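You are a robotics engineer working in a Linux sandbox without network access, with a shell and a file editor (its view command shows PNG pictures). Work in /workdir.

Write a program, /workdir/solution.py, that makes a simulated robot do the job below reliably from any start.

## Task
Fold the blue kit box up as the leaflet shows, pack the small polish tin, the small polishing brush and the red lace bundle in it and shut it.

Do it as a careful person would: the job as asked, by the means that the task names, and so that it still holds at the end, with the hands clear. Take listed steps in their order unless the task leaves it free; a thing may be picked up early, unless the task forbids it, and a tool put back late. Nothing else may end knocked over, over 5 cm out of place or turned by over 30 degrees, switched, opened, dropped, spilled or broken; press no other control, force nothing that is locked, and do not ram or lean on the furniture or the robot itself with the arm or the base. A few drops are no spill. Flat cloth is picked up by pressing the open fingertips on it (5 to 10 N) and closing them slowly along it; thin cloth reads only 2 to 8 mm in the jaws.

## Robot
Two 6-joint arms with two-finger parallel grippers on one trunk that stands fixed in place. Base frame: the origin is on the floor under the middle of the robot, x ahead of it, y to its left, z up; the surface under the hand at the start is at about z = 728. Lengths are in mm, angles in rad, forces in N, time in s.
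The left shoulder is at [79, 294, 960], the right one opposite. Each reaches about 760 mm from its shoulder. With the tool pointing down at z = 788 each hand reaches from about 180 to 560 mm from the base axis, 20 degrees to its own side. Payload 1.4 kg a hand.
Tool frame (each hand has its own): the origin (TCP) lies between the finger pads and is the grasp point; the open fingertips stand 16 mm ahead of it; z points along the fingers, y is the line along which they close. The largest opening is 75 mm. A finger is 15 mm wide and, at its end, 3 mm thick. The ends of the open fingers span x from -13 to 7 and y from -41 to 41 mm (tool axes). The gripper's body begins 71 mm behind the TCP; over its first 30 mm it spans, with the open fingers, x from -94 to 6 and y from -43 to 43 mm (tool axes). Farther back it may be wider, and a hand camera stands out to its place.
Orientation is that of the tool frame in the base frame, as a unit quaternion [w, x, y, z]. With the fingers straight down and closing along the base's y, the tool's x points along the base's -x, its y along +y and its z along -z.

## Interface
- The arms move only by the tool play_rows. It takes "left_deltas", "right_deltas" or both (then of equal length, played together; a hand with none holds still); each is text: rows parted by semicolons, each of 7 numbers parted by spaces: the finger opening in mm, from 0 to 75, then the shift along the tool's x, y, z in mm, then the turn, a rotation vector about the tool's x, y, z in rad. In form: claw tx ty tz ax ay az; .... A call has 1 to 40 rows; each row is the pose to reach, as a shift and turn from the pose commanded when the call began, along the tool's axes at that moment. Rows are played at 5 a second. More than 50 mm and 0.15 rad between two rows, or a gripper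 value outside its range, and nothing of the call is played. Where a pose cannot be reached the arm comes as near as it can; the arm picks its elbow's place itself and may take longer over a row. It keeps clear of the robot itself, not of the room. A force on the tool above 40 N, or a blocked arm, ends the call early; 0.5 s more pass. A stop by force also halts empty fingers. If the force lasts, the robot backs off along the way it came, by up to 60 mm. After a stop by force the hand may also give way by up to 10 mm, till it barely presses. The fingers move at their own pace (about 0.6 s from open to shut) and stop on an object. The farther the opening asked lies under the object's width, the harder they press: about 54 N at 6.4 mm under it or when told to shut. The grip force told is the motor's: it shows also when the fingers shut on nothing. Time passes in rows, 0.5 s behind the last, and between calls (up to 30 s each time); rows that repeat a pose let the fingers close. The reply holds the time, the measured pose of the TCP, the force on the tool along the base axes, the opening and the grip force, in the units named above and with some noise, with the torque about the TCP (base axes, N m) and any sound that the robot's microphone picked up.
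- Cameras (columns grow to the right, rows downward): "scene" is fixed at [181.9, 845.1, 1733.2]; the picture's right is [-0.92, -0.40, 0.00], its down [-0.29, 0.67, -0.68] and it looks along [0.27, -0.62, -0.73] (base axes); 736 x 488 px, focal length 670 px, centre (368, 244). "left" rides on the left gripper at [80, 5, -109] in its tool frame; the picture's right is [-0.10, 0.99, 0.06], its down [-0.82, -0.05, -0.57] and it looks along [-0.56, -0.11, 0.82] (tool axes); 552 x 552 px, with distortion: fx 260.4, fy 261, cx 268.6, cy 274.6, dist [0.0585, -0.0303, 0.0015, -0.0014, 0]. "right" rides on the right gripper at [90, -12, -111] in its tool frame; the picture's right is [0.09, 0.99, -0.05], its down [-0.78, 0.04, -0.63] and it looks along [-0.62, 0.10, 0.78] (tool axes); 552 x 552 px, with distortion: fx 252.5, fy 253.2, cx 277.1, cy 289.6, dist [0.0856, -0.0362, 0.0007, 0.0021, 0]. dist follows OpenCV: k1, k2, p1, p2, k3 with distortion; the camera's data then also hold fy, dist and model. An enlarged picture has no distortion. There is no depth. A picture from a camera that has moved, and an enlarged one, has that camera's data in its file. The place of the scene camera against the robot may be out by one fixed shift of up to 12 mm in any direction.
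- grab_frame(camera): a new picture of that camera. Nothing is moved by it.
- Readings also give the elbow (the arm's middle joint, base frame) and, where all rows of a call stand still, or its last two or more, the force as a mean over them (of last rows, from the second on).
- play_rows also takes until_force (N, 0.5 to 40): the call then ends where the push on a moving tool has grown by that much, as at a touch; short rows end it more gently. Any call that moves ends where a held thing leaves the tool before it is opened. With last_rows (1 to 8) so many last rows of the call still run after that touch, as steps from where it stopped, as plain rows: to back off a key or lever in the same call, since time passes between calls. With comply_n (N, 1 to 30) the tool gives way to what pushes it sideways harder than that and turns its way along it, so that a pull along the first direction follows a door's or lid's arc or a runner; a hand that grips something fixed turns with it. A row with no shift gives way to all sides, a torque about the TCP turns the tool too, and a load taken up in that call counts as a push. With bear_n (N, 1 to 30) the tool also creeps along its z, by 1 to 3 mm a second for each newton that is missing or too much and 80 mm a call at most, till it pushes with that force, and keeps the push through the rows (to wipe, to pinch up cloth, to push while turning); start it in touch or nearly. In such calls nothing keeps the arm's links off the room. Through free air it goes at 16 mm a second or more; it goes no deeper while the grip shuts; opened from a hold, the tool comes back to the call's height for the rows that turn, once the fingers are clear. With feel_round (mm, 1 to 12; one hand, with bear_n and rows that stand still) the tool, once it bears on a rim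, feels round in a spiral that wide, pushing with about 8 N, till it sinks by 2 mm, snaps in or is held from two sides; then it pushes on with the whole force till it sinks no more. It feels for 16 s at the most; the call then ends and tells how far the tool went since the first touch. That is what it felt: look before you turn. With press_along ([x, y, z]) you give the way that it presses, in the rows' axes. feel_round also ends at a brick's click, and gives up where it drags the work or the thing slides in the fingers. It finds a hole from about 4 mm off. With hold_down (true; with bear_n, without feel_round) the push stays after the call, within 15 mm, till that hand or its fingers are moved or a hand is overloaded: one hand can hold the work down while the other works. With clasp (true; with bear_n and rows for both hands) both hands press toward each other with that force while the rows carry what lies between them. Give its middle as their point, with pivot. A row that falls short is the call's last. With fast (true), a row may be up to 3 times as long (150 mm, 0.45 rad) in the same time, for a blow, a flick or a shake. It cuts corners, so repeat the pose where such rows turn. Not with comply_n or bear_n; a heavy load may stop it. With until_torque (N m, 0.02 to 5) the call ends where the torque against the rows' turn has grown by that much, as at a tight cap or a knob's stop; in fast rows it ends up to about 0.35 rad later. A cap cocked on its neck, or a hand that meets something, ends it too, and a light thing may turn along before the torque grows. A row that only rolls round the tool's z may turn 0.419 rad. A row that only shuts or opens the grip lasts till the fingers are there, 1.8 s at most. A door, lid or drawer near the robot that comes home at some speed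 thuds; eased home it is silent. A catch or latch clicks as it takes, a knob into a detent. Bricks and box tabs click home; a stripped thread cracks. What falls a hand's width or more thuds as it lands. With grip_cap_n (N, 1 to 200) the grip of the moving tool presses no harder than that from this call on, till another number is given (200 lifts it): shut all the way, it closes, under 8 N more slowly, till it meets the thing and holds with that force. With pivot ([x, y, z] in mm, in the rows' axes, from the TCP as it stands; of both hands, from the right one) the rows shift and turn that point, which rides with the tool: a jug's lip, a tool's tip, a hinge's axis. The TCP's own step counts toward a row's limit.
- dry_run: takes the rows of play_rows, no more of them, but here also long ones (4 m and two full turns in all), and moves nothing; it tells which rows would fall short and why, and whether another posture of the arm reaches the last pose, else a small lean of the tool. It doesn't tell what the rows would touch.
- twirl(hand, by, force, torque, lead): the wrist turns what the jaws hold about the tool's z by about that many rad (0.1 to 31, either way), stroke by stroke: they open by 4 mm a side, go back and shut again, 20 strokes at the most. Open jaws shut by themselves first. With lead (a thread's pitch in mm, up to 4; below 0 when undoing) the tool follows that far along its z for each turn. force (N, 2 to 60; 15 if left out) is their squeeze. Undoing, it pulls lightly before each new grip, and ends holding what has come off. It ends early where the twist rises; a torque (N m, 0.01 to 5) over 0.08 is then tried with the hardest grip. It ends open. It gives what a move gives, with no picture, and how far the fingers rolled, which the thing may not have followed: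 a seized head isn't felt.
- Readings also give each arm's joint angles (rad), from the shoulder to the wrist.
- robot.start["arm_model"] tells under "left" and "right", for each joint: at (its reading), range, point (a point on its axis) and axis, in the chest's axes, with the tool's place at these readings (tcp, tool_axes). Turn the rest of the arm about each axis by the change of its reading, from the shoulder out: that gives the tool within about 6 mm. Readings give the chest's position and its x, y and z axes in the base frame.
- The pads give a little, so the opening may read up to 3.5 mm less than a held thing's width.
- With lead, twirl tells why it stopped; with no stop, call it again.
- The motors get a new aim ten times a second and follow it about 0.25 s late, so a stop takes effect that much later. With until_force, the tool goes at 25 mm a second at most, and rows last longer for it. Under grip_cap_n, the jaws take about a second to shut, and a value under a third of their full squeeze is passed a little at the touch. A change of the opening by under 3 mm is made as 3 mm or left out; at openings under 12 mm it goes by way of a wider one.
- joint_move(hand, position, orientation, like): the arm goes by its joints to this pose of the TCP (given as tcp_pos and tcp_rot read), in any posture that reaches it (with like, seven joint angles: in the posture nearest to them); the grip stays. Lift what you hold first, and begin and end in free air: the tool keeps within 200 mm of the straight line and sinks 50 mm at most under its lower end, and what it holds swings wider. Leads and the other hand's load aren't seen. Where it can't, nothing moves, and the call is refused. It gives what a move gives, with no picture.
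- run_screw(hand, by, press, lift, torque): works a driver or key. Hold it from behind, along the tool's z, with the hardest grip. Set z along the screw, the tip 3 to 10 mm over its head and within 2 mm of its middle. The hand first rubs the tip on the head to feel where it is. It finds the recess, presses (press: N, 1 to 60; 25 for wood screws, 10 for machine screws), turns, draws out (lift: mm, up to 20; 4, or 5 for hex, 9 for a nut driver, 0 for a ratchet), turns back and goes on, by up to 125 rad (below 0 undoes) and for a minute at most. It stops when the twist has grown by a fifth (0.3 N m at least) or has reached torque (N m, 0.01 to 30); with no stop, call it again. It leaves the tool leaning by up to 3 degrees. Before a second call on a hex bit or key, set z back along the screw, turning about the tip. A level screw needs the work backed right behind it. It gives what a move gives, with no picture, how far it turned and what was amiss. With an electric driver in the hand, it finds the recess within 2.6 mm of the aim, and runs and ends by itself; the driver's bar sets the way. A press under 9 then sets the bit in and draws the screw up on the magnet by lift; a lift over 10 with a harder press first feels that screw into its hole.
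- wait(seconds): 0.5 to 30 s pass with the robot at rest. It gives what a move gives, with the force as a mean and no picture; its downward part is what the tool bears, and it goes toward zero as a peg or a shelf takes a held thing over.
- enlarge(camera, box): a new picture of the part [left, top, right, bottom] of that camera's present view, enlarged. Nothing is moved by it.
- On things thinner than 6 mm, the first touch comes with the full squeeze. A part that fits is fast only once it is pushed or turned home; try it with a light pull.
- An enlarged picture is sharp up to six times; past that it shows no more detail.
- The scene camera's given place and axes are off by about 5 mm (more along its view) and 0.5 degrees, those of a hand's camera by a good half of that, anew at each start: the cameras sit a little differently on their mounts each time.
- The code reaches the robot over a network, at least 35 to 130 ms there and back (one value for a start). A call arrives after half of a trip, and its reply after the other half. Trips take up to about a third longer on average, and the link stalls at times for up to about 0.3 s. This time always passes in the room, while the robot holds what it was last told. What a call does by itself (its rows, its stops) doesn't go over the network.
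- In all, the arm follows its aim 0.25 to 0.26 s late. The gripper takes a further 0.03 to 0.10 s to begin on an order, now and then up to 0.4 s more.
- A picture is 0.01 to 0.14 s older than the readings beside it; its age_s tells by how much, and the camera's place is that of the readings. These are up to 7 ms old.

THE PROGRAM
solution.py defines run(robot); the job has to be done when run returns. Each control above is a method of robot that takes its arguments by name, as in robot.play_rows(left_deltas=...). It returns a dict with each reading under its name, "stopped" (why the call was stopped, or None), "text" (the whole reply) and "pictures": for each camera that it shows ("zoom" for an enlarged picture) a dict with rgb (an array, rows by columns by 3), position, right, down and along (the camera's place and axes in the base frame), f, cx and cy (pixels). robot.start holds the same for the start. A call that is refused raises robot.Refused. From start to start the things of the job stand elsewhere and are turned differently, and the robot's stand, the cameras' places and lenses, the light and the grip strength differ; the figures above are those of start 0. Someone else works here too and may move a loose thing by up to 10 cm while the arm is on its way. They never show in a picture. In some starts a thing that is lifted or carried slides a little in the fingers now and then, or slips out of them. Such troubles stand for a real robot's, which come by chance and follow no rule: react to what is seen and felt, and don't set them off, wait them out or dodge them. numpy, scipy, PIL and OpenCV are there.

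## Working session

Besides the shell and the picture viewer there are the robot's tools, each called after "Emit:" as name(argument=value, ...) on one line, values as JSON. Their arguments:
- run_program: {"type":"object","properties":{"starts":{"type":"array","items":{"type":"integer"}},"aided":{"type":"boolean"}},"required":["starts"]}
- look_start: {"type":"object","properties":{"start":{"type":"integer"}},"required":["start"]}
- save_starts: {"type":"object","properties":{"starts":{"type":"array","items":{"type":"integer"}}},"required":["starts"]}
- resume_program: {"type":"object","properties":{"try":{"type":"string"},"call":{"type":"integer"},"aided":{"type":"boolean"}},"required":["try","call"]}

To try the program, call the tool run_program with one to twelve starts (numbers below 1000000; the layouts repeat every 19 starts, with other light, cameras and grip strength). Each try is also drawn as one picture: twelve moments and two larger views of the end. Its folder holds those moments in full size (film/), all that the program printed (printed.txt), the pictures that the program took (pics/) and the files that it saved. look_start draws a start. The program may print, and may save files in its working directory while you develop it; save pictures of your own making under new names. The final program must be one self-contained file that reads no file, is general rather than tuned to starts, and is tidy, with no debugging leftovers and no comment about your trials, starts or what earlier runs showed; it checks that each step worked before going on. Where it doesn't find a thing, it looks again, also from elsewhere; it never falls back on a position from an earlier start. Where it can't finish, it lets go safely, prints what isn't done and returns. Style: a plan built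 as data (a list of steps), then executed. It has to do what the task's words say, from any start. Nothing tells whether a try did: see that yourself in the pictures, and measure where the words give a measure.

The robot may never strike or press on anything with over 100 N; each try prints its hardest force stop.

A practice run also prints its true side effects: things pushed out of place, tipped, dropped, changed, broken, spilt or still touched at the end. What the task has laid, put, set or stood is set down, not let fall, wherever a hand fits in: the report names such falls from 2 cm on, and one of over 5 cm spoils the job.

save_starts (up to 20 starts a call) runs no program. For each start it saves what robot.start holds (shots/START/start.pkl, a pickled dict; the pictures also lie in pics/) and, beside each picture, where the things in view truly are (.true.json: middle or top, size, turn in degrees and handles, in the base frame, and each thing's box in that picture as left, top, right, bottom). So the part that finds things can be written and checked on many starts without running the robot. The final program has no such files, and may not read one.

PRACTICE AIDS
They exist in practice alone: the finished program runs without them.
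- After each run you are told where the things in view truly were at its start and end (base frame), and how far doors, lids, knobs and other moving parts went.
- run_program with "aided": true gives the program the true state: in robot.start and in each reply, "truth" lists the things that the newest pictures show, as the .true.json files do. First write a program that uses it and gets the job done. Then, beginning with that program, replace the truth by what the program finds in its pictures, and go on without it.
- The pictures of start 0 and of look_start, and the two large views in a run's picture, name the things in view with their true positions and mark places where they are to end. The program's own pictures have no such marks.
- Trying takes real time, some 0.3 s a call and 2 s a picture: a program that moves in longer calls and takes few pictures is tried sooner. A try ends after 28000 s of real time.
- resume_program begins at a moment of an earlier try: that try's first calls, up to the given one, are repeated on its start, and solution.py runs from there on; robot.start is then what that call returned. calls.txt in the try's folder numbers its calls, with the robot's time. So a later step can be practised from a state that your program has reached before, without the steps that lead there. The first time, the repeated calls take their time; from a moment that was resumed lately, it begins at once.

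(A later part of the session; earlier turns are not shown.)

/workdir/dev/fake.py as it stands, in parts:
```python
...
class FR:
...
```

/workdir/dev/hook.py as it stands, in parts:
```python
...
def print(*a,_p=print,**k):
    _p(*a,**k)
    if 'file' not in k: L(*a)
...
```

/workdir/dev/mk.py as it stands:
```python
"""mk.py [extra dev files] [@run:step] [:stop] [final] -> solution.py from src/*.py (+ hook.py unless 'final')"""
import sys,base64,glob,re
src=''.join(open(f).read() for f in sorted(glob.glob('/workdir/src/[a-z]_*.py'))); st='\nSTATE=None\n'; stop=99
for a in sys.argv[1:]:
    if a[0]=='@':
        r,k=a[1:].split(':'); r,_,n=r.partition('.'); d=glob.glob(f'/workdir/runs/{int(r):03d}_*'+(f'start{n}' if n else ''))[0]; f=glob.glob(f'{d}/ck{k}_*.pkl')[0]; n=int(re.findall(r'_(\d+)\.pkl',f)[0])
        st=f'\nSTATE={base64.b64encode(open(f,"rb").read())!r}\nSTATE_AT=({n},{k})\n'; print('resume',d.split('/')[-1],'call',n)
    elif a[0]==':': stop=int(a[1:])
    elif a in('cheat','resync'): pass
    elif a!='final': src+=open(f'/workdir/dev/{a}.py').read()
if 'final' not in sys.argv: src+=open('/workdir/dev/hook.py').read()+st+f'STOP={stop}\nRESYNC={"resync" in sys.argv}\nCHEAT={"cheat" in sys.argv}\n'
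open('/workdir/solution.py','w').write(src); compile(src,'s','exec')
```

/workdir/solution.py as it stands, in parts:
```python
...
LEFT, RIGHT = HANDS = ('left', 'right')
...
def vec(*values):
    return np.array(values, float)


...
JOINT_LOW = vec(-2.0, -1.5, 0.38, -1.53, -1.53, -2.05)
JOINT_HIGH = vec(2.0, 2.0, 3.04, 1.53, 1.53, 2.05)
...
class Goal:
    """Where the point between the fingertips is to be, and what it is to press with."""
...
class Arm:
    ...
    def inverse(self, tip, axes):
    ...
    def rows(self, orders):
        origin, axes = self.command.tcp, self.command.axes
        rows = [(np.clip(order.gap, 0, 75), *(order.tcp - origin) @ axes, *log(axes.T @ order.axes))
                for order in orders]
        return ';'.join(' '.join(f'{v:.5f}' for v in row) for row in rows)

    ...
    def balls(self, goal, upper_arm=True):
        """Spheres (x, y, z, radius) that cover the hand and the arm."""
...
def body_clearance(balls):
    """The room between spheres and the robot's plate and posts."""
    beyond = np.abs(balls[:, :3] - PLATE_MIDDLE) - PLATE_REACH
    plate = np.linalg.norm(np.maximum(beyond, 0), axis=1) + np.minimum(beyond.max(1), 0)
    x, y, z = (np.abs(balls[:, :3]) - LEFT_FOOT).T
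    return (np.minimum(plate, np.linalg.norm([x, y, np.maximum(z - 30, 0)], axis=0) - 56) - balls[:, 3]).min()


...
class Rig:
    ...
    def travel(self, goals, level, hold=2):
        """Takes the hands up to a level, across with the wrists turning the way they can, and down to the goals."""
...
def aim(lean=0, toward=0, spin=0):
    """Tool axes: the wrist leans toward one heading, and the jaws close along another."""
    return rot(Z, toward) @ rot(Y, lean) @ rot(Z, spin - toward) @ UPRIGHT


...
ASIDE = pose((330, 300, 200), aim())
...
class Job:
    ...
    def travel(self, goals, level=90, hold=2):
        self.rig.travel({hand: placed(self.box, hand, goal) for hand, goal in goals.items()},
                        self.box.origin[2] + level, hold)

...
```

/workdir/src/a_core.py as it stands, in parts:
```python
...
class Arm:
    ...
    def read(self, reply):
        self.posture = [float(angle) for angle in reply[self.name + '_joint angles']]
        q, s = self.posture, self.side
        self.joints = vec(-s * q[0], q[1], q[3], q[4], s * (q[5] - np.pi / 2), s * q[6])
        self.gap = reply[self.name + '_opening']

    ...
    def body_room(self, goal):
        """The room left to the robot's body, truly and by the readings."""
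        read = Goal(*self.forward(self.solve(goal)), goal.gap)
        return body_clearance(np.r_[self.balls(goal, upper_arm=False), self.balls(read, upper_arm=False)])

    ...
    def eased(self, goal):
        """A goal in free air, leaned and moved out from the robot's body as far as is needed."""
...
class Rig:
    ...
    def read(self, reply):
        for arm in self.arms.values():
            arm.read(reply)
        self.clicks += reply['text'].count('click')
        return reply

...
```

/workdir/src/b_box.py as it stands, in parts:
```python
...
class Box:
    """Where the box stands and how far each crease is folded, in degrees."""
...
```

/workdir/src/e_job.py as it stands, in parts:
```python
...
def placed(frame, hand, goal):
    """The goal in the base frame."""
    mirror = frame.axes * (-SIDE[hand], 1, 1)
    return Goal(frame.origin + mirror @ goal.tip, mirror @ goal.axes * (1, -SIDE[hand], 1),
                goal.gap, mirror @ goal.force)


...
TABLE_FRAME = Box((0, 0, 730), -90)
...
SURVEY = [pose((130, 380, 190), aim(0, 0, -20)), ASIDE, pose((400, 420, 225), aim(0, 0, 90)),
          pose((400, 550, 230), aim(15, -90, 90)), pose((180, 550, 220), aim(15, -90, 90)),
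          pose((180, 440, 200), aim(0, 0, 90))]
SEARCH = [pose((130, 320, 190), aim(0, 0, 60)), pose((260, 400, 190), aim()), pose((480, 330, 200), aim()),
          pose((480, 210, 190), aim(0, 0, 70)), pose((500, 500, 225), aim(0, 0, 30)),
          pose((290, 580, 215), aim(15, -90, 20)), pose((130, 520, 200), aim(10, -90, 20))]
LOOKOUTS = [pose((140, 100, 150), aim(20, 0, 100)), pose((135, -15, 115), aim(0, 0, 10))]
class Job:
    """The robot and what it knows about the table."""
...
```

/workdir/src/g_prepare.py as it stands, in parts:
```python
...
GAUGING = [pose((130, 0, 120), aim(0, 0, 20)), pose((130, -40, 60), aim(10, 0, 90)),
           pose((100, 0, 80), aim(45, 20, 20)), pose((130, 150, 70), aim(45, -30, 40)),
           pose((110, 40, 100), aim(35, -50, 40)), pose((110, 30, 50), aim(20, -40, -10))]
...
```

```bash
cd /workdir/dev; cat > /tmp/t.py <<'EOF'
__name__='x'; exec(open('/workdir/dev/fake.py').read())
job=Job(FR)
for a in job.arms.values(): a.error=a.error*0
for name,poses,frames in [('S',SURVEY,[TABLE_FRAME]),('Q',SEARCH,[TABLE_FRAME]),('L',LOOKOUTS,[Box((x,10,728),-90) for x in (340,406)]),('G',GAUGING,[Box((x,10,728),-90) for x in (370,406)])]:
  for f in frames:
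    print(name,[ '%.0f/%.0f'%(a.body_room(placed(f,h,g)),np.linalg.norm(a.eased(placed(f,h,g)).tip-placed(f,h,g).tip)) for g in poses for h,a in list(job.arms.items())[:1]])
EOF
python3 /tmp/t.py; cd ..; python3 dev/mk.py @93.320:21 resync; grep -n "" runs/091_start320/calls.txt | sed -n 405,420p | cut -c1-150
```

```text
resume 093_start320 call 385
405:405 997.5 s play_rows
406:406 998.3 s joint_move
407:407 999.1 s joint_move
408:408 1004.1 s play_rows
409:409 1004.2 s grab_frame
410:410 1004.4 s grab_frame
411:411 1009.2 s play_rows
412:412 1009.3 s grab_frame
413:413 1009.4 s grab_frame
414:414 1015.5 s play_rows
415:415 1015.6 s grab_frame
416:416 1015.7 s grab_frame
417:417 1020.6 s play_rows
418:418 1020.7 s grab_frame
419:419 1021.0 s grab_frame
420:420 1025.3 s play_rowsTraceback (most recent call last):
  File "/tmp/t.py", line 1, in <module>
    __name__='x'; exec(open('/workdir/dev/fake.py').read())
                  ~~~~^^^^^^^^^^^^^^^^^^^^^^^^^^^^^^^^^^^^^
  File "<string>", line 2, in <module>
  File "<string>", line 4, in <module>
ModuleNotFoundError: No module named 'util'
```

```bash
cd /workdir/dev && cp /tmp/t.py t51.py && python3 t51.py; cat ../runs/091_start320/printed.txt | cut -c1-200; cat hook.py | head -80
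```

```text
S ['157/0', '90/0', '153/0', '162/0', '167/0', '160/0']
Q ['151/0', '156/0', '152/0', '99/0', '178/0', '178/0', '179/0']
L ['156/0', '132/0']
L ['166/0', '161/0']
G ['158/0', '130/0', '154/0', '163/0', '127/0', '117/0']
G ['163/0', '156/0', '171/0', '167/0', '151/0', '152/0']
pack the polish tin: a move was cut short (left hand out of reach, approached as far as the arm can: row 1 (row 1: the arm would meet the robot's body; short by 4.0 mm and 0.0 rad))
pack the polish tin: a move was cut short (stopped in row 16 (left hand): the arm was blocked (arm near the robot's body); the commanded pose is now the measured one)
pack the polish tin: a move was cut short (stopped in row 16 (left hand): the arm was blocked (arm near the robot's body); the commanded pose is now the measured one)
pack the polish tin: a move was cut short (stopped in row 16 (left hand): the arm was blocked (arm near the robot's body); the commanded pose is now the measured one)
pack the polish tin: a move was cut short (stopped in row 16 (left hand): the arm was blocked (arm near the robot's body); the commanded pose is now the measured one)
pack the polish tin: not seen: polish tin
Not done: pack the polish tin; pack the polishing brush; pack the lace bundle; shut the lid; take the hands clear

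# ---- dev hook
import pickle,base64,io,types,sys,time,resource,faulthandler
np.set_printoptions(precision=1,suppress=True,linewidth=200)
SHORT=lambda n:''.join(w[0] for w in n.split())
TNAME=lambda c:'blue kit box '+c.replace('wing','lid wing').replace('flap','lid flap')
NAMES={'polish tin':'small polish tin','polishing brush':'small polishing brush','lace bundle':'red lace bundle'}
class D: pass
def L(*a): print(*a,file=D.log,flush=True)
def print(*a,_p=print,**k):
    _p(*a,**k)
    if 'file' not in k: L(*a)
class Count:
    def __init__(s,r): s.r=r; s.n=0; s.start=r.start; s.Refused=r.Refused; s.truth={}; s.note(r.start); s.clock=0
    def note(s,r):
        s.seen={t['name']:t for t in r.get('truth') or []}; s.truth.update(s.seen); s.clock=r.get('clock',s.__dict__.get('clock'))
        for h in HANDS:
            if h+'_force' in r: s.__dict__.setdefault('force',{})[h]=np.linalg.norm(r[h+'_force'])
        for l in r.get('text','').split('\n'):
            if 'heard' in l or 'stopped' in l or 'out of reach' in l: L('  >>',l[:260])
        return r
    def __getattr__(s,k):
        def f(**kw): s.n+=1; return s.note(getattr(s.r,k)(**kw))
        return f
class P(pickle.Pickler):
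    def persistent_id(s,o):
        if isinstance(o,Count): return 'robot'
        if isinstance(o,(type,types.FunctionType)) and globals().get(o.__name__) is o: return o.__name__
        if isinstance(o,Thing): return [k for k in ('TIN','BRUSH','LACES') if globals()[k] is o][0]
class U(pickle.Unpickler):
    def persistent_load(s,k): return D.robot if k=='robot' else globals()[k]
def dumps(o):
    import zlib
    f=io.BytesIO(); P(f,4).dump(o); return zlib.compress(f.getvalue())
def true_box(job):
    T=D.robot.truth; b=T.get('blue kit box')
    if not b: return None
    yaw=b['yaw']; ax=D.robot.seen.get('blue kit box front wall',{}).get('axis')
    if ax: yaw+=wrap(np.degrees(np.arctan2(ax[1],ax[0]))+180-yaw)
    return Box((*b['centre'][:2],b['foot_top_z'][0]),yaw,{c:T.get(TNAME(c),{}).get('now',0) for c in CREASES})
def compare(job,tag=''):
    t=true_box(job); b=job.box
    if b is None: return
    if t is None: return L('  fit',tag,b.origin,'%.1f'%b.yaw,' '.join('%s=%.0f'%(SHORT(c),b.angles[c]) for c in CREASES if abs(b.angles[c])>2))
    L('  fit',tag,t.origin,'%.1f'%t.yaw,'err',b.origin-t.origin,'%.1f'%wrap(b.yaw-t.yaw),' '.join('%s=%.0f'%(SHORT(c),t.angles[c])+('(%+.0f)'%(b.angles[c]-t.angles[c]) if abs(b.angles[c]-t.angles[c])>2.5 else '') for c in CREASES if abs(t.angles[c])>2 or abs(b.angles[c])>2.5))
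def wrapm(cls,name):
    def deco(f):
        old=getattr(cls,name); setattr(cls,name,lambda s,*a,**k:f(old,s,*a,**k))
    return deco
@wrapm(Rig,'move')
def _(old,rig,paths,*a,**k):
    job=D.job; fr=sys._getframe(2); who=[]
    while fr and fr.f_code.co_name not in('succeeds','attempt','run'):
        if fr.f_code.co_name not in('move','go','to','<lambda>','_'): who.append(fr.f_code.co_name[:9])
        fr=fr.f_back
    fine=subdivide({h:a.goal for h,a in rig.arms.items()},paths,20,.1); B={h:[rig.arms[h].balls(g) for g in fine[h]] for h in fine}; n=len(next(iter(B.values()))); warn=''
    bc=min(rig.arms[h].body_room(g) for h in fine for g in fine[h]); ac=min(clearance(*[B[h][i] if h in B else rig.arms[h].balls(rig.arms[h].goal) for h in HANDS]) for i in range(n))
    if bc<9: warn+=' !!body%.0f'%bc
    if ac<0: warn+=' !!arms%.0f'%ac
    for h in fine:
        q=np.array([rig.arms[h].solve(g) for g in fine[h]]); ex=np.maximum(q-JOINT_HIGH,JOINT_LOW-q).max(0)
        if ex.max()>0: warn+=' !!%sJ%d+%.2f'%(h[0],ex.argmax()+1,ex.max())
    try: old(rig,paths,*a,**k)
    finally:
        s=''
        if job.box is not None:
            for h in paths:
                a=rig.arms[h]; r=lambda v:','.join('%.0f'%x for x in v)
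                s+=' %s(%s lag %s%s g%.1f)'%(h[0],r(job.where(h)),r(job.local(h,a.goal.tip-a.pose()[0])),' F '+r(job.local(h,a.goal.force)) if a.goal.force.any() else '',a.gap)
        warn+=''.join(' !!%sF%.0f'%(h[0],f) for h,f in D.robot.force.items() if f>36.5)
        s+=''.join(' %sF%.0f'%(h[0],f) for h,f in D.robot.force.items() if 28<f<=36.5)
        t=true_box(job)
        if t:
            s+=''.join(' %s=%.0f'%(SHORT(c),t.angles[c]) for c in CREASES if abs(t.angles[c]-D.last.angles[c])>1.5)
            for c in CREASES:
                if abs(t.angles[c]-D.last.angles[c])>1.5: D.last.angles[c]=t.angles[c]
            if np.linalg.norm((t.origin-D.last.origin)[:2])>1.5 or abs(t.yaw-D.last.yaw)>1: s+=' box%.0f,%.0f,%.1f'%(*t.origin[:2],t.yaw); D.last.origin,D.last.yaw=t.origin,t.yaw
        L('   ',D.robot.n,who[0] if who else '',s.replace('-0,','0,').replace('-0 ','0 ')+warn)
@wrapm(View,'__init__')
def _(old,v,pic,arm,other):
```

Emit:
resume_program(try="091_start320", call=413, aided=true)

```text
start 320: the program ran to its end; ended at 1409 s after 232 calls; force stops 0; side effects: none; picture: runs/094_start320/film.png
truly, at the start (base frame, mm): blue kit box middle [328.0, 116.0, 731.0], turned -73.0 degrees; small polish tin middle [220.0, 425.0, 739.0], turned -59.0 degrees; blue kit box inside top [330.0, 116.0, 733.0], turned -73.0 degrees; small polishing brush middle [389.0, 404.0, 741.0], turned 5.0 degrees; red lace bundle middle [436.0, -64.0, 739.0], turned -164.0 degrees; blue kit box front wall middle [243.0, 89.0, 731.0], turned to -0.0 degrees (shut 90.0, open 0.0); blue kit box right front ear middle [276.0, -25.0, 731.0], turned to -0.0 degrees (shut 90.0, open 0.0); blue kit box wall top middle [218.0, 82.0, 731.0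], turned to -0.0 degrees (shut 90.0, open 0.0); blue kit box inner wall middle [194.0, 74.0, 731.0], turned to 0.0 degrees (shut 90.0, open 0.0); blue kit box right side middle [363.0, 2.0, 731.0], turned to 0.0 degrees (shut 90.0, open 0.0); blue kit box left front ear middle [205.0, 202.0, 731.0], turned to -0.0 degrees (shut 90.0, open 0.0); blue kit box back wall middle [414.0, 142.0, 731.0], turned to -0.0 degrees (shut 90.0, open 0.0); blue kit box right back ear middle [448.0, 28.0, 731.0], turned to 0.0 degrees (shut 90.0, open 0.0); blue kit box left side middle [293.0, 230.0, 731.0], turned to 0.0 degrees (shut 90.0, open 0.0); blue kit box left back ear middle [378.0, 256.0, 731.0], turned to 0.0 degrees (shut 90.0, open 0.0); blue kit box lid middle [494.0, 167.0, 731.0], turned to -0.0 degrees (shut 90.0, open 0.0)
truly, at the end (base frame, mm): blue kit box middle [346.0, 24.0, 731.0], turned -88.0 degrees; small polish tin middle [143.0, 465.0, 739.0], turned -59.0 degrees; blue kit box inside top [347.0, 24.0, 733.0], turned -88.0 degrees; small polishing brush middle [389.0, 404.0, 741.0], turned 5.0 degrees; red lace bundle middle [395.0, -279.0, 739.0], turned -163.0 degrees; blue kit box left side middle [342.0, 120.0, 754.0], turned to 89.4 degrees (shut 90.0, open 0.0); blue kit box right side middle [349.0, -73.0, 754.0], turned to 89.8 degrees (shut 90.0, open 0.0); blue kit box left front ear middle [280.0, 89.0, 754.0], turned to 89.6 degrees (shut 90.0, open 0.0); blue kit box left back ear middle [406.0, 97.0, 754.0], turned to 89.9 degrees (shut 90.0, open 0.0); blue kit box right back ear middle [411.0, -45.0, 754.0], turned to 90.1 degrees (shut 90.0, open 0.0); blue kit box left lid wing middle [480.0, 118.0, 816.0], turned to 98.3 degrees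 (shut 90.0, open 0.0); blue kit box wall top middle [282.0, 21.0, 776.0], turned to 89.9 degrees (shut 90.0, open 0.0); blue kit box right lid wing middle [486.0, -62.0, 816.0], turned to 94.8 degrees (shut 90.0, open 0.0); blue kit box front wall middle [279.0, 21.0, 754.0], turned to 89.3 degrees (shut 90.0, open 0.0); shaped foam pad middle [442.0, -198.0, 735.0], turned -9.0 degrees; blue kit box back wall middle [429.0, 27.0, 746.0], turned to 40.8 degrees (shut 90.0, open 0.0)
truly, parts that move: blue kit box front wall turns from 90 (shut) to 0 (open) degrees: -0 at the start, -0 to 90.8 on the way, 89.3 at the end; blue kit box right front ear turns from 90 (shut) to 0 (open) degrees: -0 at the start, -27.9 to 153.2 on the way, 89.6 at the end; blue kit box wall top turns from 90 (shut) to 0 (open) degrees: -0 at the start, -0 to 98.4 on the way, 89.9 at the end; blue kit box inner wall turns from 90 (shut) to 0 (open) degrees: 0 at the start, 0 to 108.9 on the way, 89.2 at the end; blue kit box right side turns from 90 (shut) to 0 (open) degrees: 0 at the start, 0 to 146.5 on the way, 89.8 at the end; blue kit box left front ear turns from 90 (shut) to 0 (open) degrees: -0 at the start, -33.1 to 153.3 on the way, 89.6 at the end; blue kit box back wall turns from 90 (shut) to 0 (open) degrees: -0 at the start, -0.3 to 90.5 on the way, 40.8 at the end; blue kit box right back ear turns from 90 (shut) to 0 (open) degrees: 0 at the start, -27.9 to 156.9 on the way, 90.1 at the end
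pack the polish tin: a move was cut short (left hand out of reach, approached as far as the arm can: row 4 (row 4: the arm would meet the robot's body; short by 9.0 mm and 0.0 rad))
pack the polish tin: a move was cut short (left hand out of reach, approached as far as the arm can: row 2 (row 2: the arm would meet the robot's body; short by 11.0 mm and 0.07 rad))
pack the polish tin: a move was cut short (stopped in row 25 (left hand): the arm was blocked (arm near the robot's body); the commanded pose is now the measured one)
pack the polish tin: a move was cut short (stopped in row 25 (left hand): the arm was blocked (arm near the robot's body); the commanded pose is now the measured one)
pack the polish tin: a move was cut short (left hand out of reach, approached as far as the arm can: row 26 (row 26: the arm would meet the robot's body; short by 10.0 mm and 0.087 rad))
pack the polish tin: a move was cut short (stopped in row 25 (left hand): the arm was blocked (arm near the robot's body); the commanded pose is now the measured one)
pack the polish tin: a move was cut short (stopped in row 25 (left hand): the arm was blocked (arm near the robot's body); the commanded pose is now the measured one)
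Not done: pack the polish tin; pack the polishing brush; pack the lace bundle; shut the lid; take the hands clear
```

```bash
cd /workdir && cut -c1-210 runs/094_start320/log.txt | head -90
```

```text
## 21 pack the polish tin t=1012 cpu 1 rss 92
    389 travel  l(139,100,150 lag 1,0,0 g0.0) r(138,101,151 lag 2,-1,-1 g0.0) fw=89 wt=90 iw=89 bw=41 f=66 rs=90 rfe=90 rbe=90 rw=95 ls=89 lfe=90 lbe=90 lw=98 box346,24,-88.0
    392 travel  l(134,-15,115 lag 1,0,0 g0.0) r(134,-13,115 lag 1,-2,0 g0.0)
  fit 394 [346.  24. 730.] -87.7 err [ 6.9 -5.1  1.2] -1.7 fw=89 wt=90 iw=89 bw=41 f=66 rs=90 rfe=90 rbe=90 rw=95(+3) ls=89 lfe=90 lbe=90 lw=98(-3)
    395 travel  l(408,-114,66 lag 0,3,2 g74.2) r(351,-55,203 lag -3,-2,-4 g0.0)
  find polish tin 1 (array([164., 466.]), -8) ([143.0, 465.0, 739.0], -59.0) [21.  1.]
    397 travel  l(477,-214,113 lag 1,1,-1 g74.2) r(352,-55,203 lag -3,-2,-4 g0.0)
  find polish tin 1 (array([164., 472.]), 8) ([143.0, 465.0, 739.0], -59.0) [21.  7.]
  >> left hand out of reach, approached as far as the arm can: row 4 (row 4: the arm would meet the robot's body; short by 9.0 mm and 0.0 rad)
    401 travel  l(459,-187,59 lag -2,-1,0 g74.2)
pack the polish tin: a move was cut short (left hand out of reach, approached as far as the arm can: row 4 (row 4: the arm would meet the robot's body; short by 9.0 mm and 0.0 rad))
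    402 let_go  l(459,-187,58 lag 0,0,0 g74.2) r(352,-56,202 lag -1,1,0 g0.0)
    403 let_go  l(459,-187,58 lag 0,0,0 g74.2) r(352,-56,202 lag -1,1,0 g0.0)
    404 let_go  l(459,-186,94 lag 0,-1,-1 g74.2) r(350,-54,239 lag 1,-1,-2 g0.0)
    405 let_go  l(459,-186,94 lag 0,-1,-1 g74.2) r(350,-54,239 lag 1,-1,-2 g0.0)
  >> left hand out of reach, approached as far as the arm can: row 2 (row 2: the arm would meet the robot's body; short by 11.0 mm and 0.07 rad)
    410 travel  l(459,-182,97 lag 0,0,0 g0.0) r(345,-49,232 lag -1,1,0 g0.0)
pack the polish tin: a move was cut short (left hand out of reach, approached as far as the arm can: row 2 (row 2: the arm would meet the robot's body; short by 11.0 mm and 0.07 rad))
    411 let_go  l(457,-182,96 lag 2,0,1 g0.0) r(344,-49,230 lag 1,0,2 g0.0)
    412 let_go  l(457,-182,96 lag 2,0,1 g0.0) r(344,-49,230 lag 1,0,2 g0.0)
    413 let_go  l(459,-181,134 lag 0,-1,-2 g0.0) r(345,-49,266 lag 0,-1,0 g0.0)
    414 let_go  l(459,-181,134 lag 0,-1,-2 g0.0) r(345,-49,266 lag 0,-1,0 g0.0)
    417 travel  l(141,101,150 lag -1,-1,0 g0.0) r(138,100,150 lag 2,0,0 g0.0)
    420 travel  l(133,-14,115 lag 2,-1,0 g0.0) r(135,-14,116 lag 0,-1,-1 g0.0)
  fit 422 [346.  24. 730.] -87.7 err [ 6.6 -4.9  1.2] -1.7 fw=89 wt=90 iw=89 bw=41 f=66 rs=90 rfe=90 rbe=90 rw=95 ls=89 lfe=90 lbe=90 lw=98(-3)
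    423 travel  l(139,100,151 lag 1,0,-1 g0.0) r(140,102,151 lag 0,-2,-1 g0.0)
    426 travel  l(135,-15,115 lag 0,0,0 g0.0) r(135,-14,116 lag 0,-1,-1 g0.0)
  fit 428 [346.  24. 730.] -87.7 err [ 6.8 -5.   1.2] -1.7 fw=89 wt=90 iw=89 bw=41 l=1 f=66 rs=90 rfe=90 rbe=90 rw=95 ls=89 lfe=90 lbe=90 lw=98(-3)
  find polish tin 4 None ([143.0, 465.0, 739.0], -59.0) None
    429 travel  l(110,27,189 lag 0,1,-1 g0.0) r(151,25,187 lag -1,0,2 g0.0)
    432 travel  l(314,-50,200 lag -2,1,-1 g0.0) r(350,-57,201 lag -1,0,-2 g0.0)
    435 travel  l(379,71,223 lag 1,1,1 g0.0) r(422,63,224 lag -3,-1,0 g0.0)
    438 travel  l(379,199,229 lag 0,3,0 g0.0) r(421,194,229 lag 0,-1,0 g0.0)
    441 travel  l(155,199,219 lag 4,0,0 g0.0) r(197,193,220 lag 4,2,-1 g0.0)
    444 travel  l(161,87,197 lag -1,2,2 g0.0) r(199,83,196 lag 1,2,3 g0.0)
  find polish tin 12 (array([158., 465.]), 6) ([143.0, 465.0, 739.0], -59.0) [15.  0.]
  >> stopped in row 25 (left hand): the arm was blocked (arm near the robot's body); the commanded pose is now the measured one
    449 travel  l(385,-133,137 lag 0,0,0 g74.8) r(307,-20,199 lag -1,0,0 g0.0)
pack the polish tin: a move was cut short (stopped in row 25 (left hand): the arm was blocked (arm near the robot's body); the commanded pose is now the measured one)
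    450 let_go  l(386,-134,135 lag -1,1,2 g74.8) r(308,-20,199 lag -1,0,0 g0.0)
    451 let_go  l(386,-134,135 lag -1,1,2 g74.8) r(308,-20,199 lag -1,0,0 g0.0)
    452 let_go  l(390,-131,173 lag 0,0,-1 g74.8) r(308,-20,235 lag 0,0,-1 g0.0)
    453 let_go  l(390,-131,173 lag 0,0,-1 g74.8) r(308,-20,235 lag 0,0,-1 g0.0)
    456 travel  l(140,99,148 lag 0,1,2 g0.0) r(141,101,150 lag -1,-1,0 g0.0)
    459 travel  l(134,-14,115 lag 1,-1,0 g0.0) r(135,-15,115 lag 0,0,0 g0.0)
  fit 461 [346.  24. 730.] -87.7 err [ 6.7 -5.   1.2] -1.6 fw=89 wt=90 iw=89 bw=41 f=66 rs=90 rfe=90 rbe=90 rw=95 ls=89 lfe=90 lbe=90 lw=98(-3)
    462 travel  l(140,99,148 lag 0,1,2 g0.0) r(140,100,151 lag 0,0,-1 g0.0)
    465 travel  l(134,-14,115 lag 1,-1,0 g0.0) r(136,-15,115 lag -1,0,0 g0.0)
  fit 467 [346.  24. 730.] -87.7 err [ 6.9 -5.   1.1] -1.7 fw=89 wt=90 iw=89 bw=41 f=66 rs=90 rfe=90 rbe=90(+3) rw=95 ls=89 lfe=90 lbe=90 lw=98(-3)
  find polish tin 4 None ([143.0, 465.0, 739.0], -59.0) None
    468 travel  l(111,29,190 lag 0,-1,-1 g0.0) r(149,26,190 lag 1,-1,-1 g0.0)
    471 travel  l(313,-47,200 lag -1,-3,-1 g0.0) r(349,-56,200 lag 0,0,-1 g0.0)
    474 travel  l(379,71,222 lag 1,0,2 g0.0) r(421,63,223 lag -1,-1,0 g0.0)
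    477 travel  l(378,200,230 lag 1,1,-2 g0.0) r(421,193,231 lag 0,-1,-2 g0.0)
    480 travel  l(157,199,220 lag 2,0,-1 g0.0) r(196,197,219 lag 5,-2,-1 g0.0)
    483 travel  l(161,88,198 lag -1,1,1 g0.0) r(201,86,198 lag -1,-1,1 g0.0)
  find polish tin 12 (array([158., 465.]), 6) ([143.0, 465.0, 739.0], -59.0) [15.  0.]
  >> stopped in row 25 (left hand): the arm was blocked (arm near the robot's body); the commanded pose is now the measured one
    488 travel  l(390,-137,136 lag 0,0,0 g75.0) r(310,-22,200 lag 0,0,0 g0.0)
pack the polish tin: a move was cut short (stopped in row 25 (left hand): the arm was blocked (arm near the robot's body); the commanded pose is now the measured one)
    489 let_go  l(391,-135,136 lag -2,-1,1 g75.0) r(312,-22,200 lag -1,0,0 g0.0)
    490 let_go  l(391,-135,136 lag -2,-1,1 g75.0) r(312,-22,200 lag -1,0,0 g0.0)
    491 let_go  l(395,-134,172 lag -1,-1,-1 g75.0) r(311,-22,235 lag -1,0,0 g0.0)
    492 let_go  l(395,-134,172 lag -1,-1,-1 g75.0) r(311,-22,235 lag -1,0,0 g0.0)
    495 travel  l(140,101,150 lag 0,-1,0 g0.0) r(141,100,150 lag -1,0,0 g0.0)
    498 travel  l(134,-15,115 lag 1,0,0 g0.0) r(134,-14,115 lag 1,-1,0 g0.0)
  fit 500 [346.  24. 730.] -87.7 err [ 6.6 -4.9  1.1] -1.6 fw=89 wt=90 iw=89 bw=41 l=1 f=66 rs=90 rfe=90 rbe=90 rw=95 ls=89 lfe=90 lbe=90 lw=98
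    501 travel  l(141,102,150 lag -1,-2,0 g0.0) r(140,100,149 lag 0,0,1 g0.0)
    504 travel  l(134,-14,114 lag 1,-1,1 g0.0) r(134,-14,114 lag 1,-1,1 g0.0)
  fit 506 [346.  24. 730.] -87.7 err [ 6.8 -4.9  1.1] -1.7 fw=89 wt=90 iw=89 bw=41 f=66 rs=90 rfe=90 rbe=90 rw=95 ls=89 lfe=90 lbe=90 lw=98
  find polish tin 4 None ([143.0, 465.0, 739.0], -59.0) None
    507 travel  l(111,28,190 lag 0,1,-1 g0.0) r(150,23,188 lag -1,2,1 g0.0)
    510 travel  l(312,-47,201 lag -1,-2,-2 g0.0) r(351,-57,201 lag -3,0,-2 g0.0)
    513 travel  l(380,71,223 lag 0,0,1 g0.0) r(421,62,224 lag -1,0,0 g0.0)
    516 travel  l(379,201,231 lag 0,0,-2 g0.0) r(421,193,232 lag 0,-1,-3 g0.0)
    519 travel  l(155,202,220 lag 4,-3,-1 g0.0) r(198,191,218 lag 3,4,1 g0.0)
    522 travel  l(161,89,196 lag -1,0,3 g0.0) r(200,84,197 lag 0,1,2 g0.0)
  find polish tin 12 (array([157., 465.]), 6) ([143.0, 465.0, 739.0], -59.0) [14.  0.]
  >> left hand out of reach, approached as far as the arm can: row 26 (row 26: the arm would meet the robot's body; short by 10.0 mm and 0.087 rad)
    527 travel  l(421,-167,128 lag 0,0,0 g75.0) r(326,-35,200 lag 0,0,0 g0.0)
pack the polish tin: a move was cut short (left hand out of reach, approached as far as the arm can: row 26 (row 26: the arm would meet the robot's body; short by 10.0 mm and 0.087 rad))
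    528 let_go  l(421,-167,128 lag 0,0,1 g75.0) r(327,-33,201 lag -1,-2,-1 g0.0)
    529 let_go  l(421,-167,128 lag 0,0,1 g75.0) r(327,-33,201 lag -1,-2,-1 g0.0)
    530 let_go  l(421,-162,164 lag -1,1,-1 g75.0) r(327,-37,235 lag -1,1,0 g0.0)
    531 let_go  l(420,-163,164 lag 0,1,-1 g75.0) r(327,-37,235 lag -1,1,0 g0.0)
    534 travel  l(139,99,149 lag 1,1,1 g0.0) r(142,100,148 lag -2,0,2 g0.0)
    537 travel  l(134,-14,114 lag 1,-1,1 g0.0) r(135,-14,114 lag 0,-1,1 g0.0)
  fit 539 [346.  24. 730.] -87.7 err [ 6.6 -4.8  1.1] -1.6 fw=89 wt=90 iw=89 bw=41 l=1 f=66 rs=90 rfe=90 rbe=90 rw=95 ls=89 lfe=90 lbe=90 lw=98
    540 travel  l(140,101,151 lag 0,-1,-1 g0.0) r(141,98,147 lag -1,2,3 g0.0)
    543 travel  l(136,-16,115 lag -1,1,0 g0.0) r(135,-14,115 lag 0,-1,0 g0.0)
```

View /workdir/runs/094_start320/film.png

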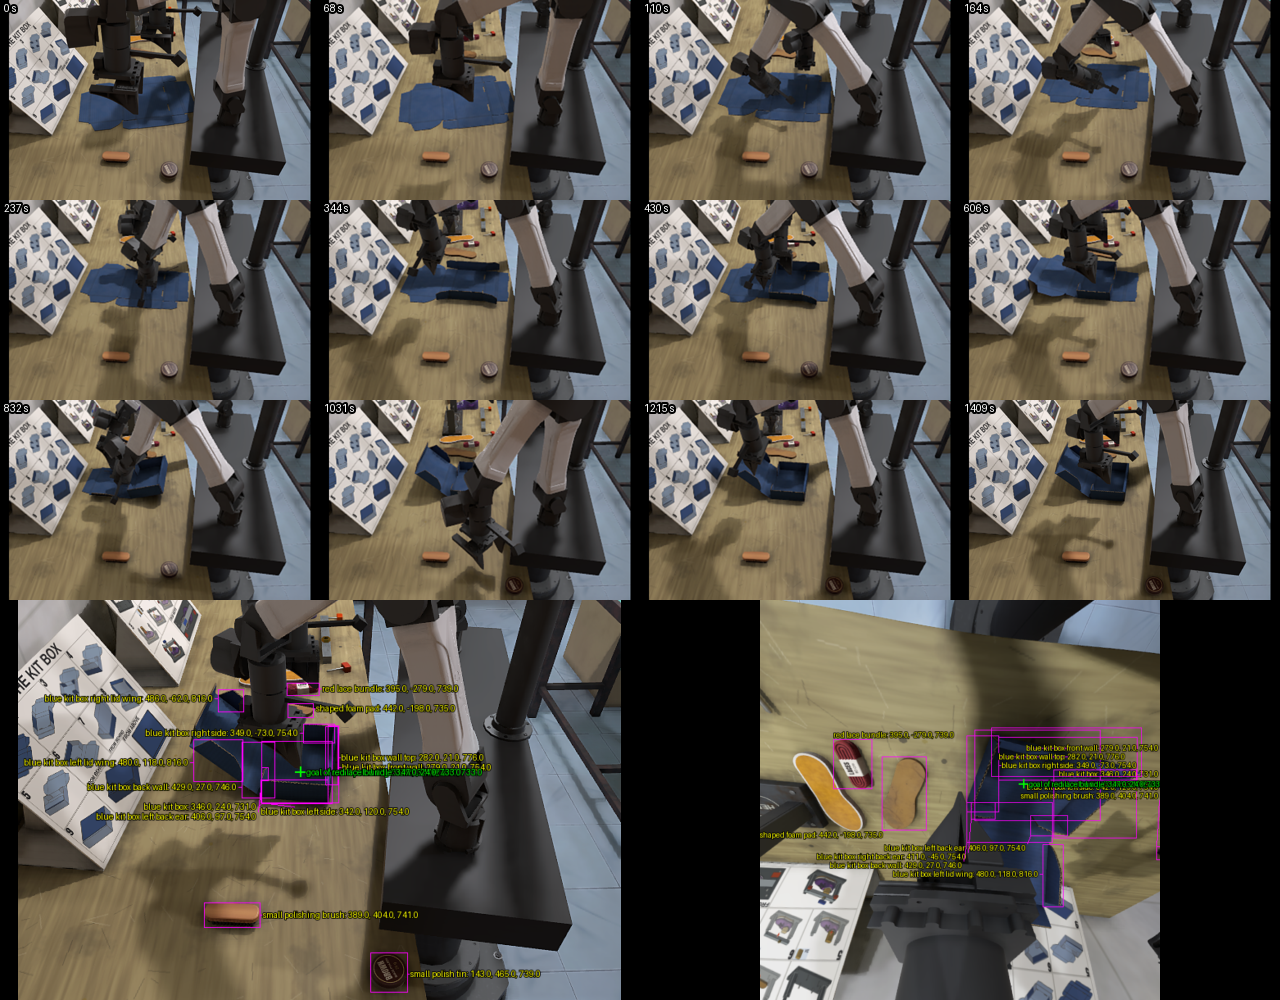

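```bash
cd /workdir && cat dev/t47.py; ls runs/092* ; ls dev/*.py | tr '\n' ' '; sed -n 80,200p dev/hook.py
```

```text
exec(open('/workdir/dev/lib.py').read())
from scipy.optimize import minimize
c,O=pickle.load(open(glob.glob('../runs/092*/dry.pkl')[0],'rb')); arms={h:Arm(h,S0) for h in HANDS}
O=[o for o in O if not('joint' in o[4] and 'no clear' in o[4])]
ok=np.array(['no clear' not in o[4] for o in O]); Bs=np.array([arms[o[0]].balls(Goal(*o[1:4])) for o in O]); Bs[...,1]=abs(Bs[...,1]); tips=np.array([o[1] for o in O])
def clr(p,B=Bs):
    d=np.stack([B[...,0]-p[0],B[...,1]-p[1],np.maximum(p[2]-B[...,2],B[...,2]-p[3])],-1)
    plate=np.linalg.norm(np.maximum(d,0),axis=-1)+np.minimum(d.max(-1),0)
    post=np.hypot(np.linalg.norm(B[...,:2]-(60,300),axis=-1),np.maximum(B[...,2]-960,0))-p[4]
    post[:,-4:]=1e3
    return np.minimum(plate,post)-B[...,3]
def table(c):
    for a,b in zip([-99,-20,-10,-5,0,5,10,15,20,30],[-20,-10,-5,0,5,10,15,20,30,999]):
        s=(c>=a)&(c<b); print('   %4d..%3d  %d/%d ok'%(a,b,ok[s].sum(),s.sum()))
if __name__=='__main__':
    loss=lambda p: np.logaddexp(0,-(clr(p).min(1)-3)/4*np.where(ok,1,-1)).clip(0,4).sum()
    p0=[170,999,792,864,0]; print(loss(p0)); table(clr(p0).min(1))
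    p=minimize(loss,[170,400,792,864,45],method='Powell').x; print(p,loss(p)); c=clr(p); table(c.min(1))
    for i in np.flatnonzero((~ok)&(c.min(1)>10)|ok&(c.min(1)<-8)): print(ok[i],O[i][0][0],tips[i],O[i][3],'%.0f'%c[i].min(),c[i].argmin(),Bs[i,c[i].argmin()],arms[O[i][0]].inverse(*O[i][1:3]))
calls.txt
dry.pkl
film
film.png
pics
printed.txt
solution.py
dev/core.py dev/ds.py dev/e1.py dev/e2.py dev/e3.py dev/ed.py dev/fake.py dev/flat.py dev/hook.py dev/k.py dev/kin0.py dev/last.py dev/lib.py dev/lib0.py dev/mk.py dev/mk_old.py dev/mv1.py dev/p1.py dev/p2.py dev/p3.py dev/p4.py dev/p5.py dev/t1.py dev/t10.py dev/t11.py dev/t12.py dev/t13.py dev/t14.py dev/t15.py dev/t16.py dev/t17.py dev/t18.py dev/t19.py dev/t2.py dev/t20.py dev/t21.py dev/t22.py dev/t23.py dev/t24.py dev/t25.py dev/t26.py dev/t27.py dev/t3.py dev/t30.py dev/t31.py dev/t32.py dev/t33.py dev/t34.py dev/t35.py dev/t36.py dev/t37.py dev/t38.py dev/t39.py dev/t4.py dev/t40.py dev/t41.py dev/t42.py dev/t43.py dev/t44.py dev/t45.py dev/t46.py dev/t47.py dev/t48.py dev/t49.py dev/t5.py dev/t50.py dev/t51.py dev/t6.py dev/t7.py dev/t8.py dev/t9.py dev/tt.py dev/util.py dev/vis0.py dev/x0.py dev/x1.py dev/x2.py dev/x3.py dev/xq.py dev/y1.py def _(old,v,pic,arm,other):
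    old(v,pic,arm,other); v.n=D.robot.n
    D.shots[D.robot.n]=(arm.name,{k:x for k,x in pic.items() if k!='rgb'},{a.name:(a.joints,a.sense,a.gap,a.error) for a in (arm,other)},dict(D.robot.truth),dict(D.robot.seen),D.k,D.job.box and (D.job.box.origin.copy(),D.job.box.yaw,dict(D.job.box.angles)))
    pickle.dump(D.shots,open('shots.pkl','wb'))
@wrapm(Job,'look')
def _(old,job,expected):
    D.looks[D.robot.n]=expected; pickle.dump(D.looks,open('looks.pkl','wb'))
    r=old(job,expected); compare(job,D.robot.n); t=true_box(job)
    if CHEAT and t: job.box=Box((*t.origin[:2]+job.__dict__.setdefault('off',job.box.origin[:2]-t.origin[:2]),job.box.origin[2]),t.yaw+job.__dict__.setdefault('offy',job.box.yaw-t.yaw),t.angles)
    return r
_attempt=attempt
def attempt(job,step):
    D.job=job; D.k=k=PLAN.index(step); L('##',k,step.name,'t=%.0f'%D.robot.clock,'cpu %.0f'%time.process_time(),'rss %.0f'%(resource.getrusage(resource.RUSAGE_SELF).ru_maxrss/1024))
    if k>=STOP: raise StopIteration
    r=_attempt(job,step); compare(job,'end')
    if k==0: L('  stations',[s.origin[:2] for s in job.stations.values()],job.turning_point)
    open(f'ck{k+1}_{D.robot.n}.pkl','wb').write(dumps(job)); return r
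def run(robot):
    import zlib
    D.log=open('log.txt','w'); faulthandler.enable(D.log); D.robot=robot=Count(robot); D.last=Box((0,0,0),0); D.shots={}; D.looks={}; k=0
    if STATE: job=U(io.BytesIO(zlib.decompress(base64.b64decode(STATE)))).load(); robot.n,k=STATE_AT
    else: job=Job(robot)
    if RESYNC:
        D.job=job; job.rig.wait(.5)
        for arm in job.arms.values(): arm.command=Goal(*arm.forward(arm.joints),arm.gap); arm.goal=Goal(*arm.pose(),arm.gap)
        job.rig.realign()
    if not hasattr(job,'station'): job.station=None if k<5 else 'sides' if k<12 else 'front' if k<17 else 'lid'
    try: execute(job,PLAN[k:])
    except StopIteration: pass
    L('## end t=%.0f'%robot.clock,'calls',robot.n)
_find_thing=find_thing
def find_thing(thing,views,grid,z,*a):
    p=_find_thing(thing,views,grid,z,*a); t=D.robot.truth.get(NAMES[thing.name])
    L('  find',thing.name,len(views),p and (p.at[:2],int(p.heading)),t and (t['centre'],t['yaw']),p and t and (p.at-t['centre'])[:2]); return p
```

```bash
cd /workdir && tail -32 runs/092*/solution.py; cd dev; python3 t47.py 2>&1 | tail -40 | cut -c1-170
```

```text
            job.box.angles.update(dict.fromkeys(step.locks, 89.5))
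            return True
    return False


def execute(job, steps):
    for index, step in enumerate(steps):
        if not attempt(job, step):
            print('Not done:', '; '.join(left.name for left in steps[index:]))
            return
    print('The box is folded, packed and shut.')


def run(robot):
    execute(Job(robot), PLAN)

import pickle
def run(robot):
    job=Job(robot); rng=np.random.default_rng(1); out=[]
    job.rig.travel({h:placed(TABLE_FRAME,h,ASIDE) for h in HANDS},900)
    for hand in HANDS:
        arm=job.arms[hand]; n=0
        while n<(1300 if hand==LEFT else 500):
            tip=vec(rng.uniform(60,270),arm.side*rng.uniform(60,600),rng.uniform(728,rng.choice([750,900])))
            g=Goal(tip,aim(rng.uniform(0,45),rng.uniform(0,360),rng.uniform(0,360)),rng.choice([30,50,75]))
            q=arm.inverse(g.tip,g.axes)
            if (np.maximum(q-JOINT_HIGH,JOINT_LOW-q)>-.02).any() or body_clearance(arm.balls(g))>35: continue
            n+=1
            try: t=robot.dry_run(**{hand+'_deltas':arm.rows([g])})['text']
            except robot.Refused as e: t='REFUSED '+str(e)
            out.append((hand,g.tip,g.axes,g.gap,t))
    pickle.dump(({h:(a.command.tip,a.command.axes) for h,a in job.arms.items()},out),open('dry.pkl','wb'))
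1976.2087907871864
    -99..-20  290/1090 ok
    -20..-10  91/138 ok
    -10.. -5  70/88 ok
     -5..  0  71/80 ok
      0..  5  57/63 ok
      5.. 10  68/80 ok
     10.. 15  57/62 ok
     15.. 20  51/56 ok
     20.. 30  84/91 ok
     30..999  30/32 ok
[148.3 415.9 767.2 848.7  53.5] 183.06760654161678
    -99..-20  0/614 ok
    -20..-10  4/133 ok
    -10.. -5  6/58 ok
     -5..  0  14/70 ok
      0..  5  31/67 ok
      5.. 10  49/67 ok
     10.. 15  63/64 ok
     15.. 20  52/55 ok
     20.. 30  117/118 ok
     30..999  533/534 ok
False l [128.8 442.5 749.5] 50 22 4 [ 93.4 394.  899.4  24. ] [ 1.6  0.5  2.4  0.5 -0.4  0.1]
False l [166.7 459.4 772.7] 75 18 4 [ 76.9 395.5 890.7  24. ] [ 1.   0.   2.6  0.3 -0.1 -0.3]
True l [130.1 270.1 883.9] 75 -17 11 [ 98.8 279.  907.9   8. ] [-0.3 -0.3  2.5  1.4 -0.3 -1.6]
True l [172.2 397.7 780.9] 75 -13 11 [143.6 380.9 804.    8. ] [ 0.6  0.3  2.4  0.9 -0.1 -1.7]
True l [136.7 438.8 812.7] 75 -9 11 [146.7 415.3 844.    8. ] [ 1.1  0.6  2.   1.2 -0.2 -1.1]
True l [116.8 439.6 814.7] 75 -15 5 [107.9 408.5 838.9   8. ] [ 1.8  0.4  2.4  1.  -0.3  1.3]
True l [153.9 448.8 789. ] 75 -8 5 [142.5 415.8 809.3   8. ] [ 1.3  0.2  2.4  0.8 -0.   1.6]
False l [187.2 510.8 734.3] 50 17 2 [166.4 438.1 834.6  12. ] [ 1.3  0.3  3.  -0.7 -0.1  1. ]
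False r [ 61.  -72.1 899.1] 75 49 5 [ 79.8  37.  906.    8. ] [ 1.6 -0.1  2.1  1.2 -0.2 -2. ]
True r [ 116.9 -353.7  880.2] 75 -10 5 [109.3 314.6 886.9   8. ] [-0.1 -0.   2.4  1.2 -0.2  0.4]
False r [ 205.4 -518.6  744.8] 50 11 18 [ 60.7 447.5 884.2  36. ] [-1.6  0.7  2.9 -0.9  0.6 -1.6]
False r [ 118.7 -209.5  889.1] 75 15 4 [  64.3  247.7 1036.3   24. ] [ 0.7 -0.3  2.4  1.2  0.1 -0.2]
```

```bash
cd /workdir && python3 dev/mk.py final >/dev/null; cat >> solution.py <<'EOF'

import pickle
def run(robot):
    job=Job(robot); rng=np.random.default_rng(2); out=[]
    job.rig.travel({h:placed(TABLE_FRAME,h,ASIDE) for h in HANDS},900)
    for hand in HANDS:
        arm=job.arms[hand]; n=0
        while n<(1300 if hand==LEFT else 500):
            tip=vec(rng.uniform(100,290),arm.side*rng.uniform(150,540),rng.uniform(728,rng.choice([800,960])))
            g=Goal(tip,aim(rng.uniform(0,25),rng.uniform(0,360),rng.uniform(0,360)),rng.choice([0,50,75]))
            q=arm.inverse(g.tip,g.axes)
            if (np.maximum(q-JOINT_HIGH,JOINT_LOW-q)>-.02).any() or not 5<body_clearance(arm.balls(g,False))<60: continue
            n+=1
            try: t=robot.dry_run(**{hand+'_deltas':arm.rows([g])})['text']
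            except robot.Refused as e: t='REFUSED '+str(e)
            out.append((hand,g.tip,g.axes,g.gap,t))
    pickle.dump(({h:(a.command.tip,a.command.axes) for h,a in job.arms.items()},out),open('dry.pkl','wb'))
    raise SystemExit('probe only')
EOF
```

```text
(no output)
```

Emit:
run_program(starts=[320], aided=true)

```text
start 320: the program crashed; ended at 182 s after 1801 calls; force stops 0; side effects: none; picture: runs/095_start320/film.png
truly, at the start (base frame, mm): blue kit box middle [328.0, 116.0, 731.0], turned -73.0 degrees; small polish tin middle [220.0, 425.0, 739.0], turned -59.0 degrees; blue kit box inside top [330.0, 116.0, 733.0], turned -73.0 degrees; small polishing brush middle [389.0, 404.0, 741.0], turned 5.0 degrees; red lace bundle middle [436.0, -64.0, 739.0], turned -164.0 degrees; blue kit box front wall middle [243.0, 89.0, 731.0], turned to -0.0 degrees (shut 90.0, open 0.0); blue kit box right front ear middle [276.0, -25.0, 731.0], turned to -0.0 degrees (shut 90.0, open 0.0); blue kit box wall top middle [218.0, 82.0, 731.0], turned to -0.0 degrees (shut 90.0, open 0.0); blue kit box inner wall middle [194.0, 74.0, 731.0], turned to 0.0 degrees (shut 90.0, open 0.0); blue kit box right side middle [363.0, 2.0, 731.0], turned to 0.0 degrees (shut 90.0, open 0.0); blue kit box left front ear middle [205.0, 202.0, 731.0], turned to -0.0 degrees (shut 90.0, open 0.0); blue kit box back wall middle [414.0, 142.0, 731.0], turned to -0.0 degrees (shut 90.0, open 0.0); blue kit box right back ear middle [448.0, 28.0, 731.0], turned to 0.0 degrees (shut 90.0, open 0.0); blue kit box left side middle [293.0, 230.0, 731.0], turned to 0.0 degrees (shut 90.0, open 0.0); blue kit box left back ear middle [378.0, 256.0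, 731.0], turned to 0.0 degrees (shut 90.0, open 0.0); blue kit box lid middle [494.0, 167.0, 731.0], turned to -0.0 degrees (shut 90.0, open 0.0)
truly, at the end (base frame, mm): blue kit box middle [328.0, 116.0, 731.0], turned -73.0 degrees; small polish tin middle [220.0, 425.0, 739.0], turned -59.0 degrees; blue kit box inside top [330.0, 116.0, 733.0], turned -73.0 degrees; small polishing brush middle [389.0, 404.0, 741.0], turned 5.0 degrees; red lace bundle middle [436.0, -64.0, 739.0], turned -164.0 degrees; red lock pin middle [319.0, -390.0, 739.0], turned -60.0 degrees; blue kit box left side middle [293.0, 230.0, 731.0], turned to 0.0 degrees (shut 90.0, open 0.0); blue kit box left back ear middle [378.0, 256.0, 731.0], turned to 0.0 degrees (shut 90.0, open 0.0); blue kit box left front ear middle [205.0, 202.0, 731.0], turned to -0.0 degrees (shut 90.0, open 0.0); blue kit box left lid wing middle [464.0, 272.0, 731.0], turned to 0.0 degrees (shut 90.0, open 0.0); small white sole middle [479.0, -324.0, 735.0], turned 18.0 degrees; shaped foam pad middle [442.0, -198.0, 735.0], turned -9.0 degrees; blue kit box back wall middle [414.0, 142.0, 731.0], turned to -0.0 degrees (shut 90.0, open 0.0); cross beam middle [375.0, -559.0, 745.0], turned -80.0 degrees; blue kit box front wall middle [243.0, 89.0, 731.0], turned to -0.0 degrees (shut 90.0, open 0.0); blue kit box lid middle [494.0, 167.0, 731.0], turned to -0.0 degrees (shut 90.0, open 0.0)
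truly, parts that move: blue kit box front wall turns from 90 (shut) to 0 (open) degrees: -0 at the start, -0 to -0 on the way, -0 at the end; blue kit box right front ear turns from 90 (shut) to 0 (open) degrees: -0 at the start, -0 to -0 on the way, -0 at the end; blue kit box wall top turns from 90 (shut) to 0 (open) degrees: -0 at the start, -0 to -0 on the way, -0 at the end; blue kit box inner wall turns from 90 (shut) to 0 (open) degrees: 0 at the start, 0 to 0 on the way, 0 at the end; blue kit box right side turns from 90 (shut) to 0 (open) degrees: 0 at the start, 0 to 0 on the way, 0 at the end; blue kit box left front ear turns from 90 (shut) to 0 (open) degrees: -0 at the start, -0 to -0 on the way, -0 at the end; blue kit box back wall turns from 90 (shut) to 0 (open) degrees: -0 at the start, -0 to -0 on the way, -0 at the end; blue kit box right back ear turns from 90 (shut) to 0 (open) degrees: 0 at the start, 0 to 0 on the way, 0 at the end
probe only
```

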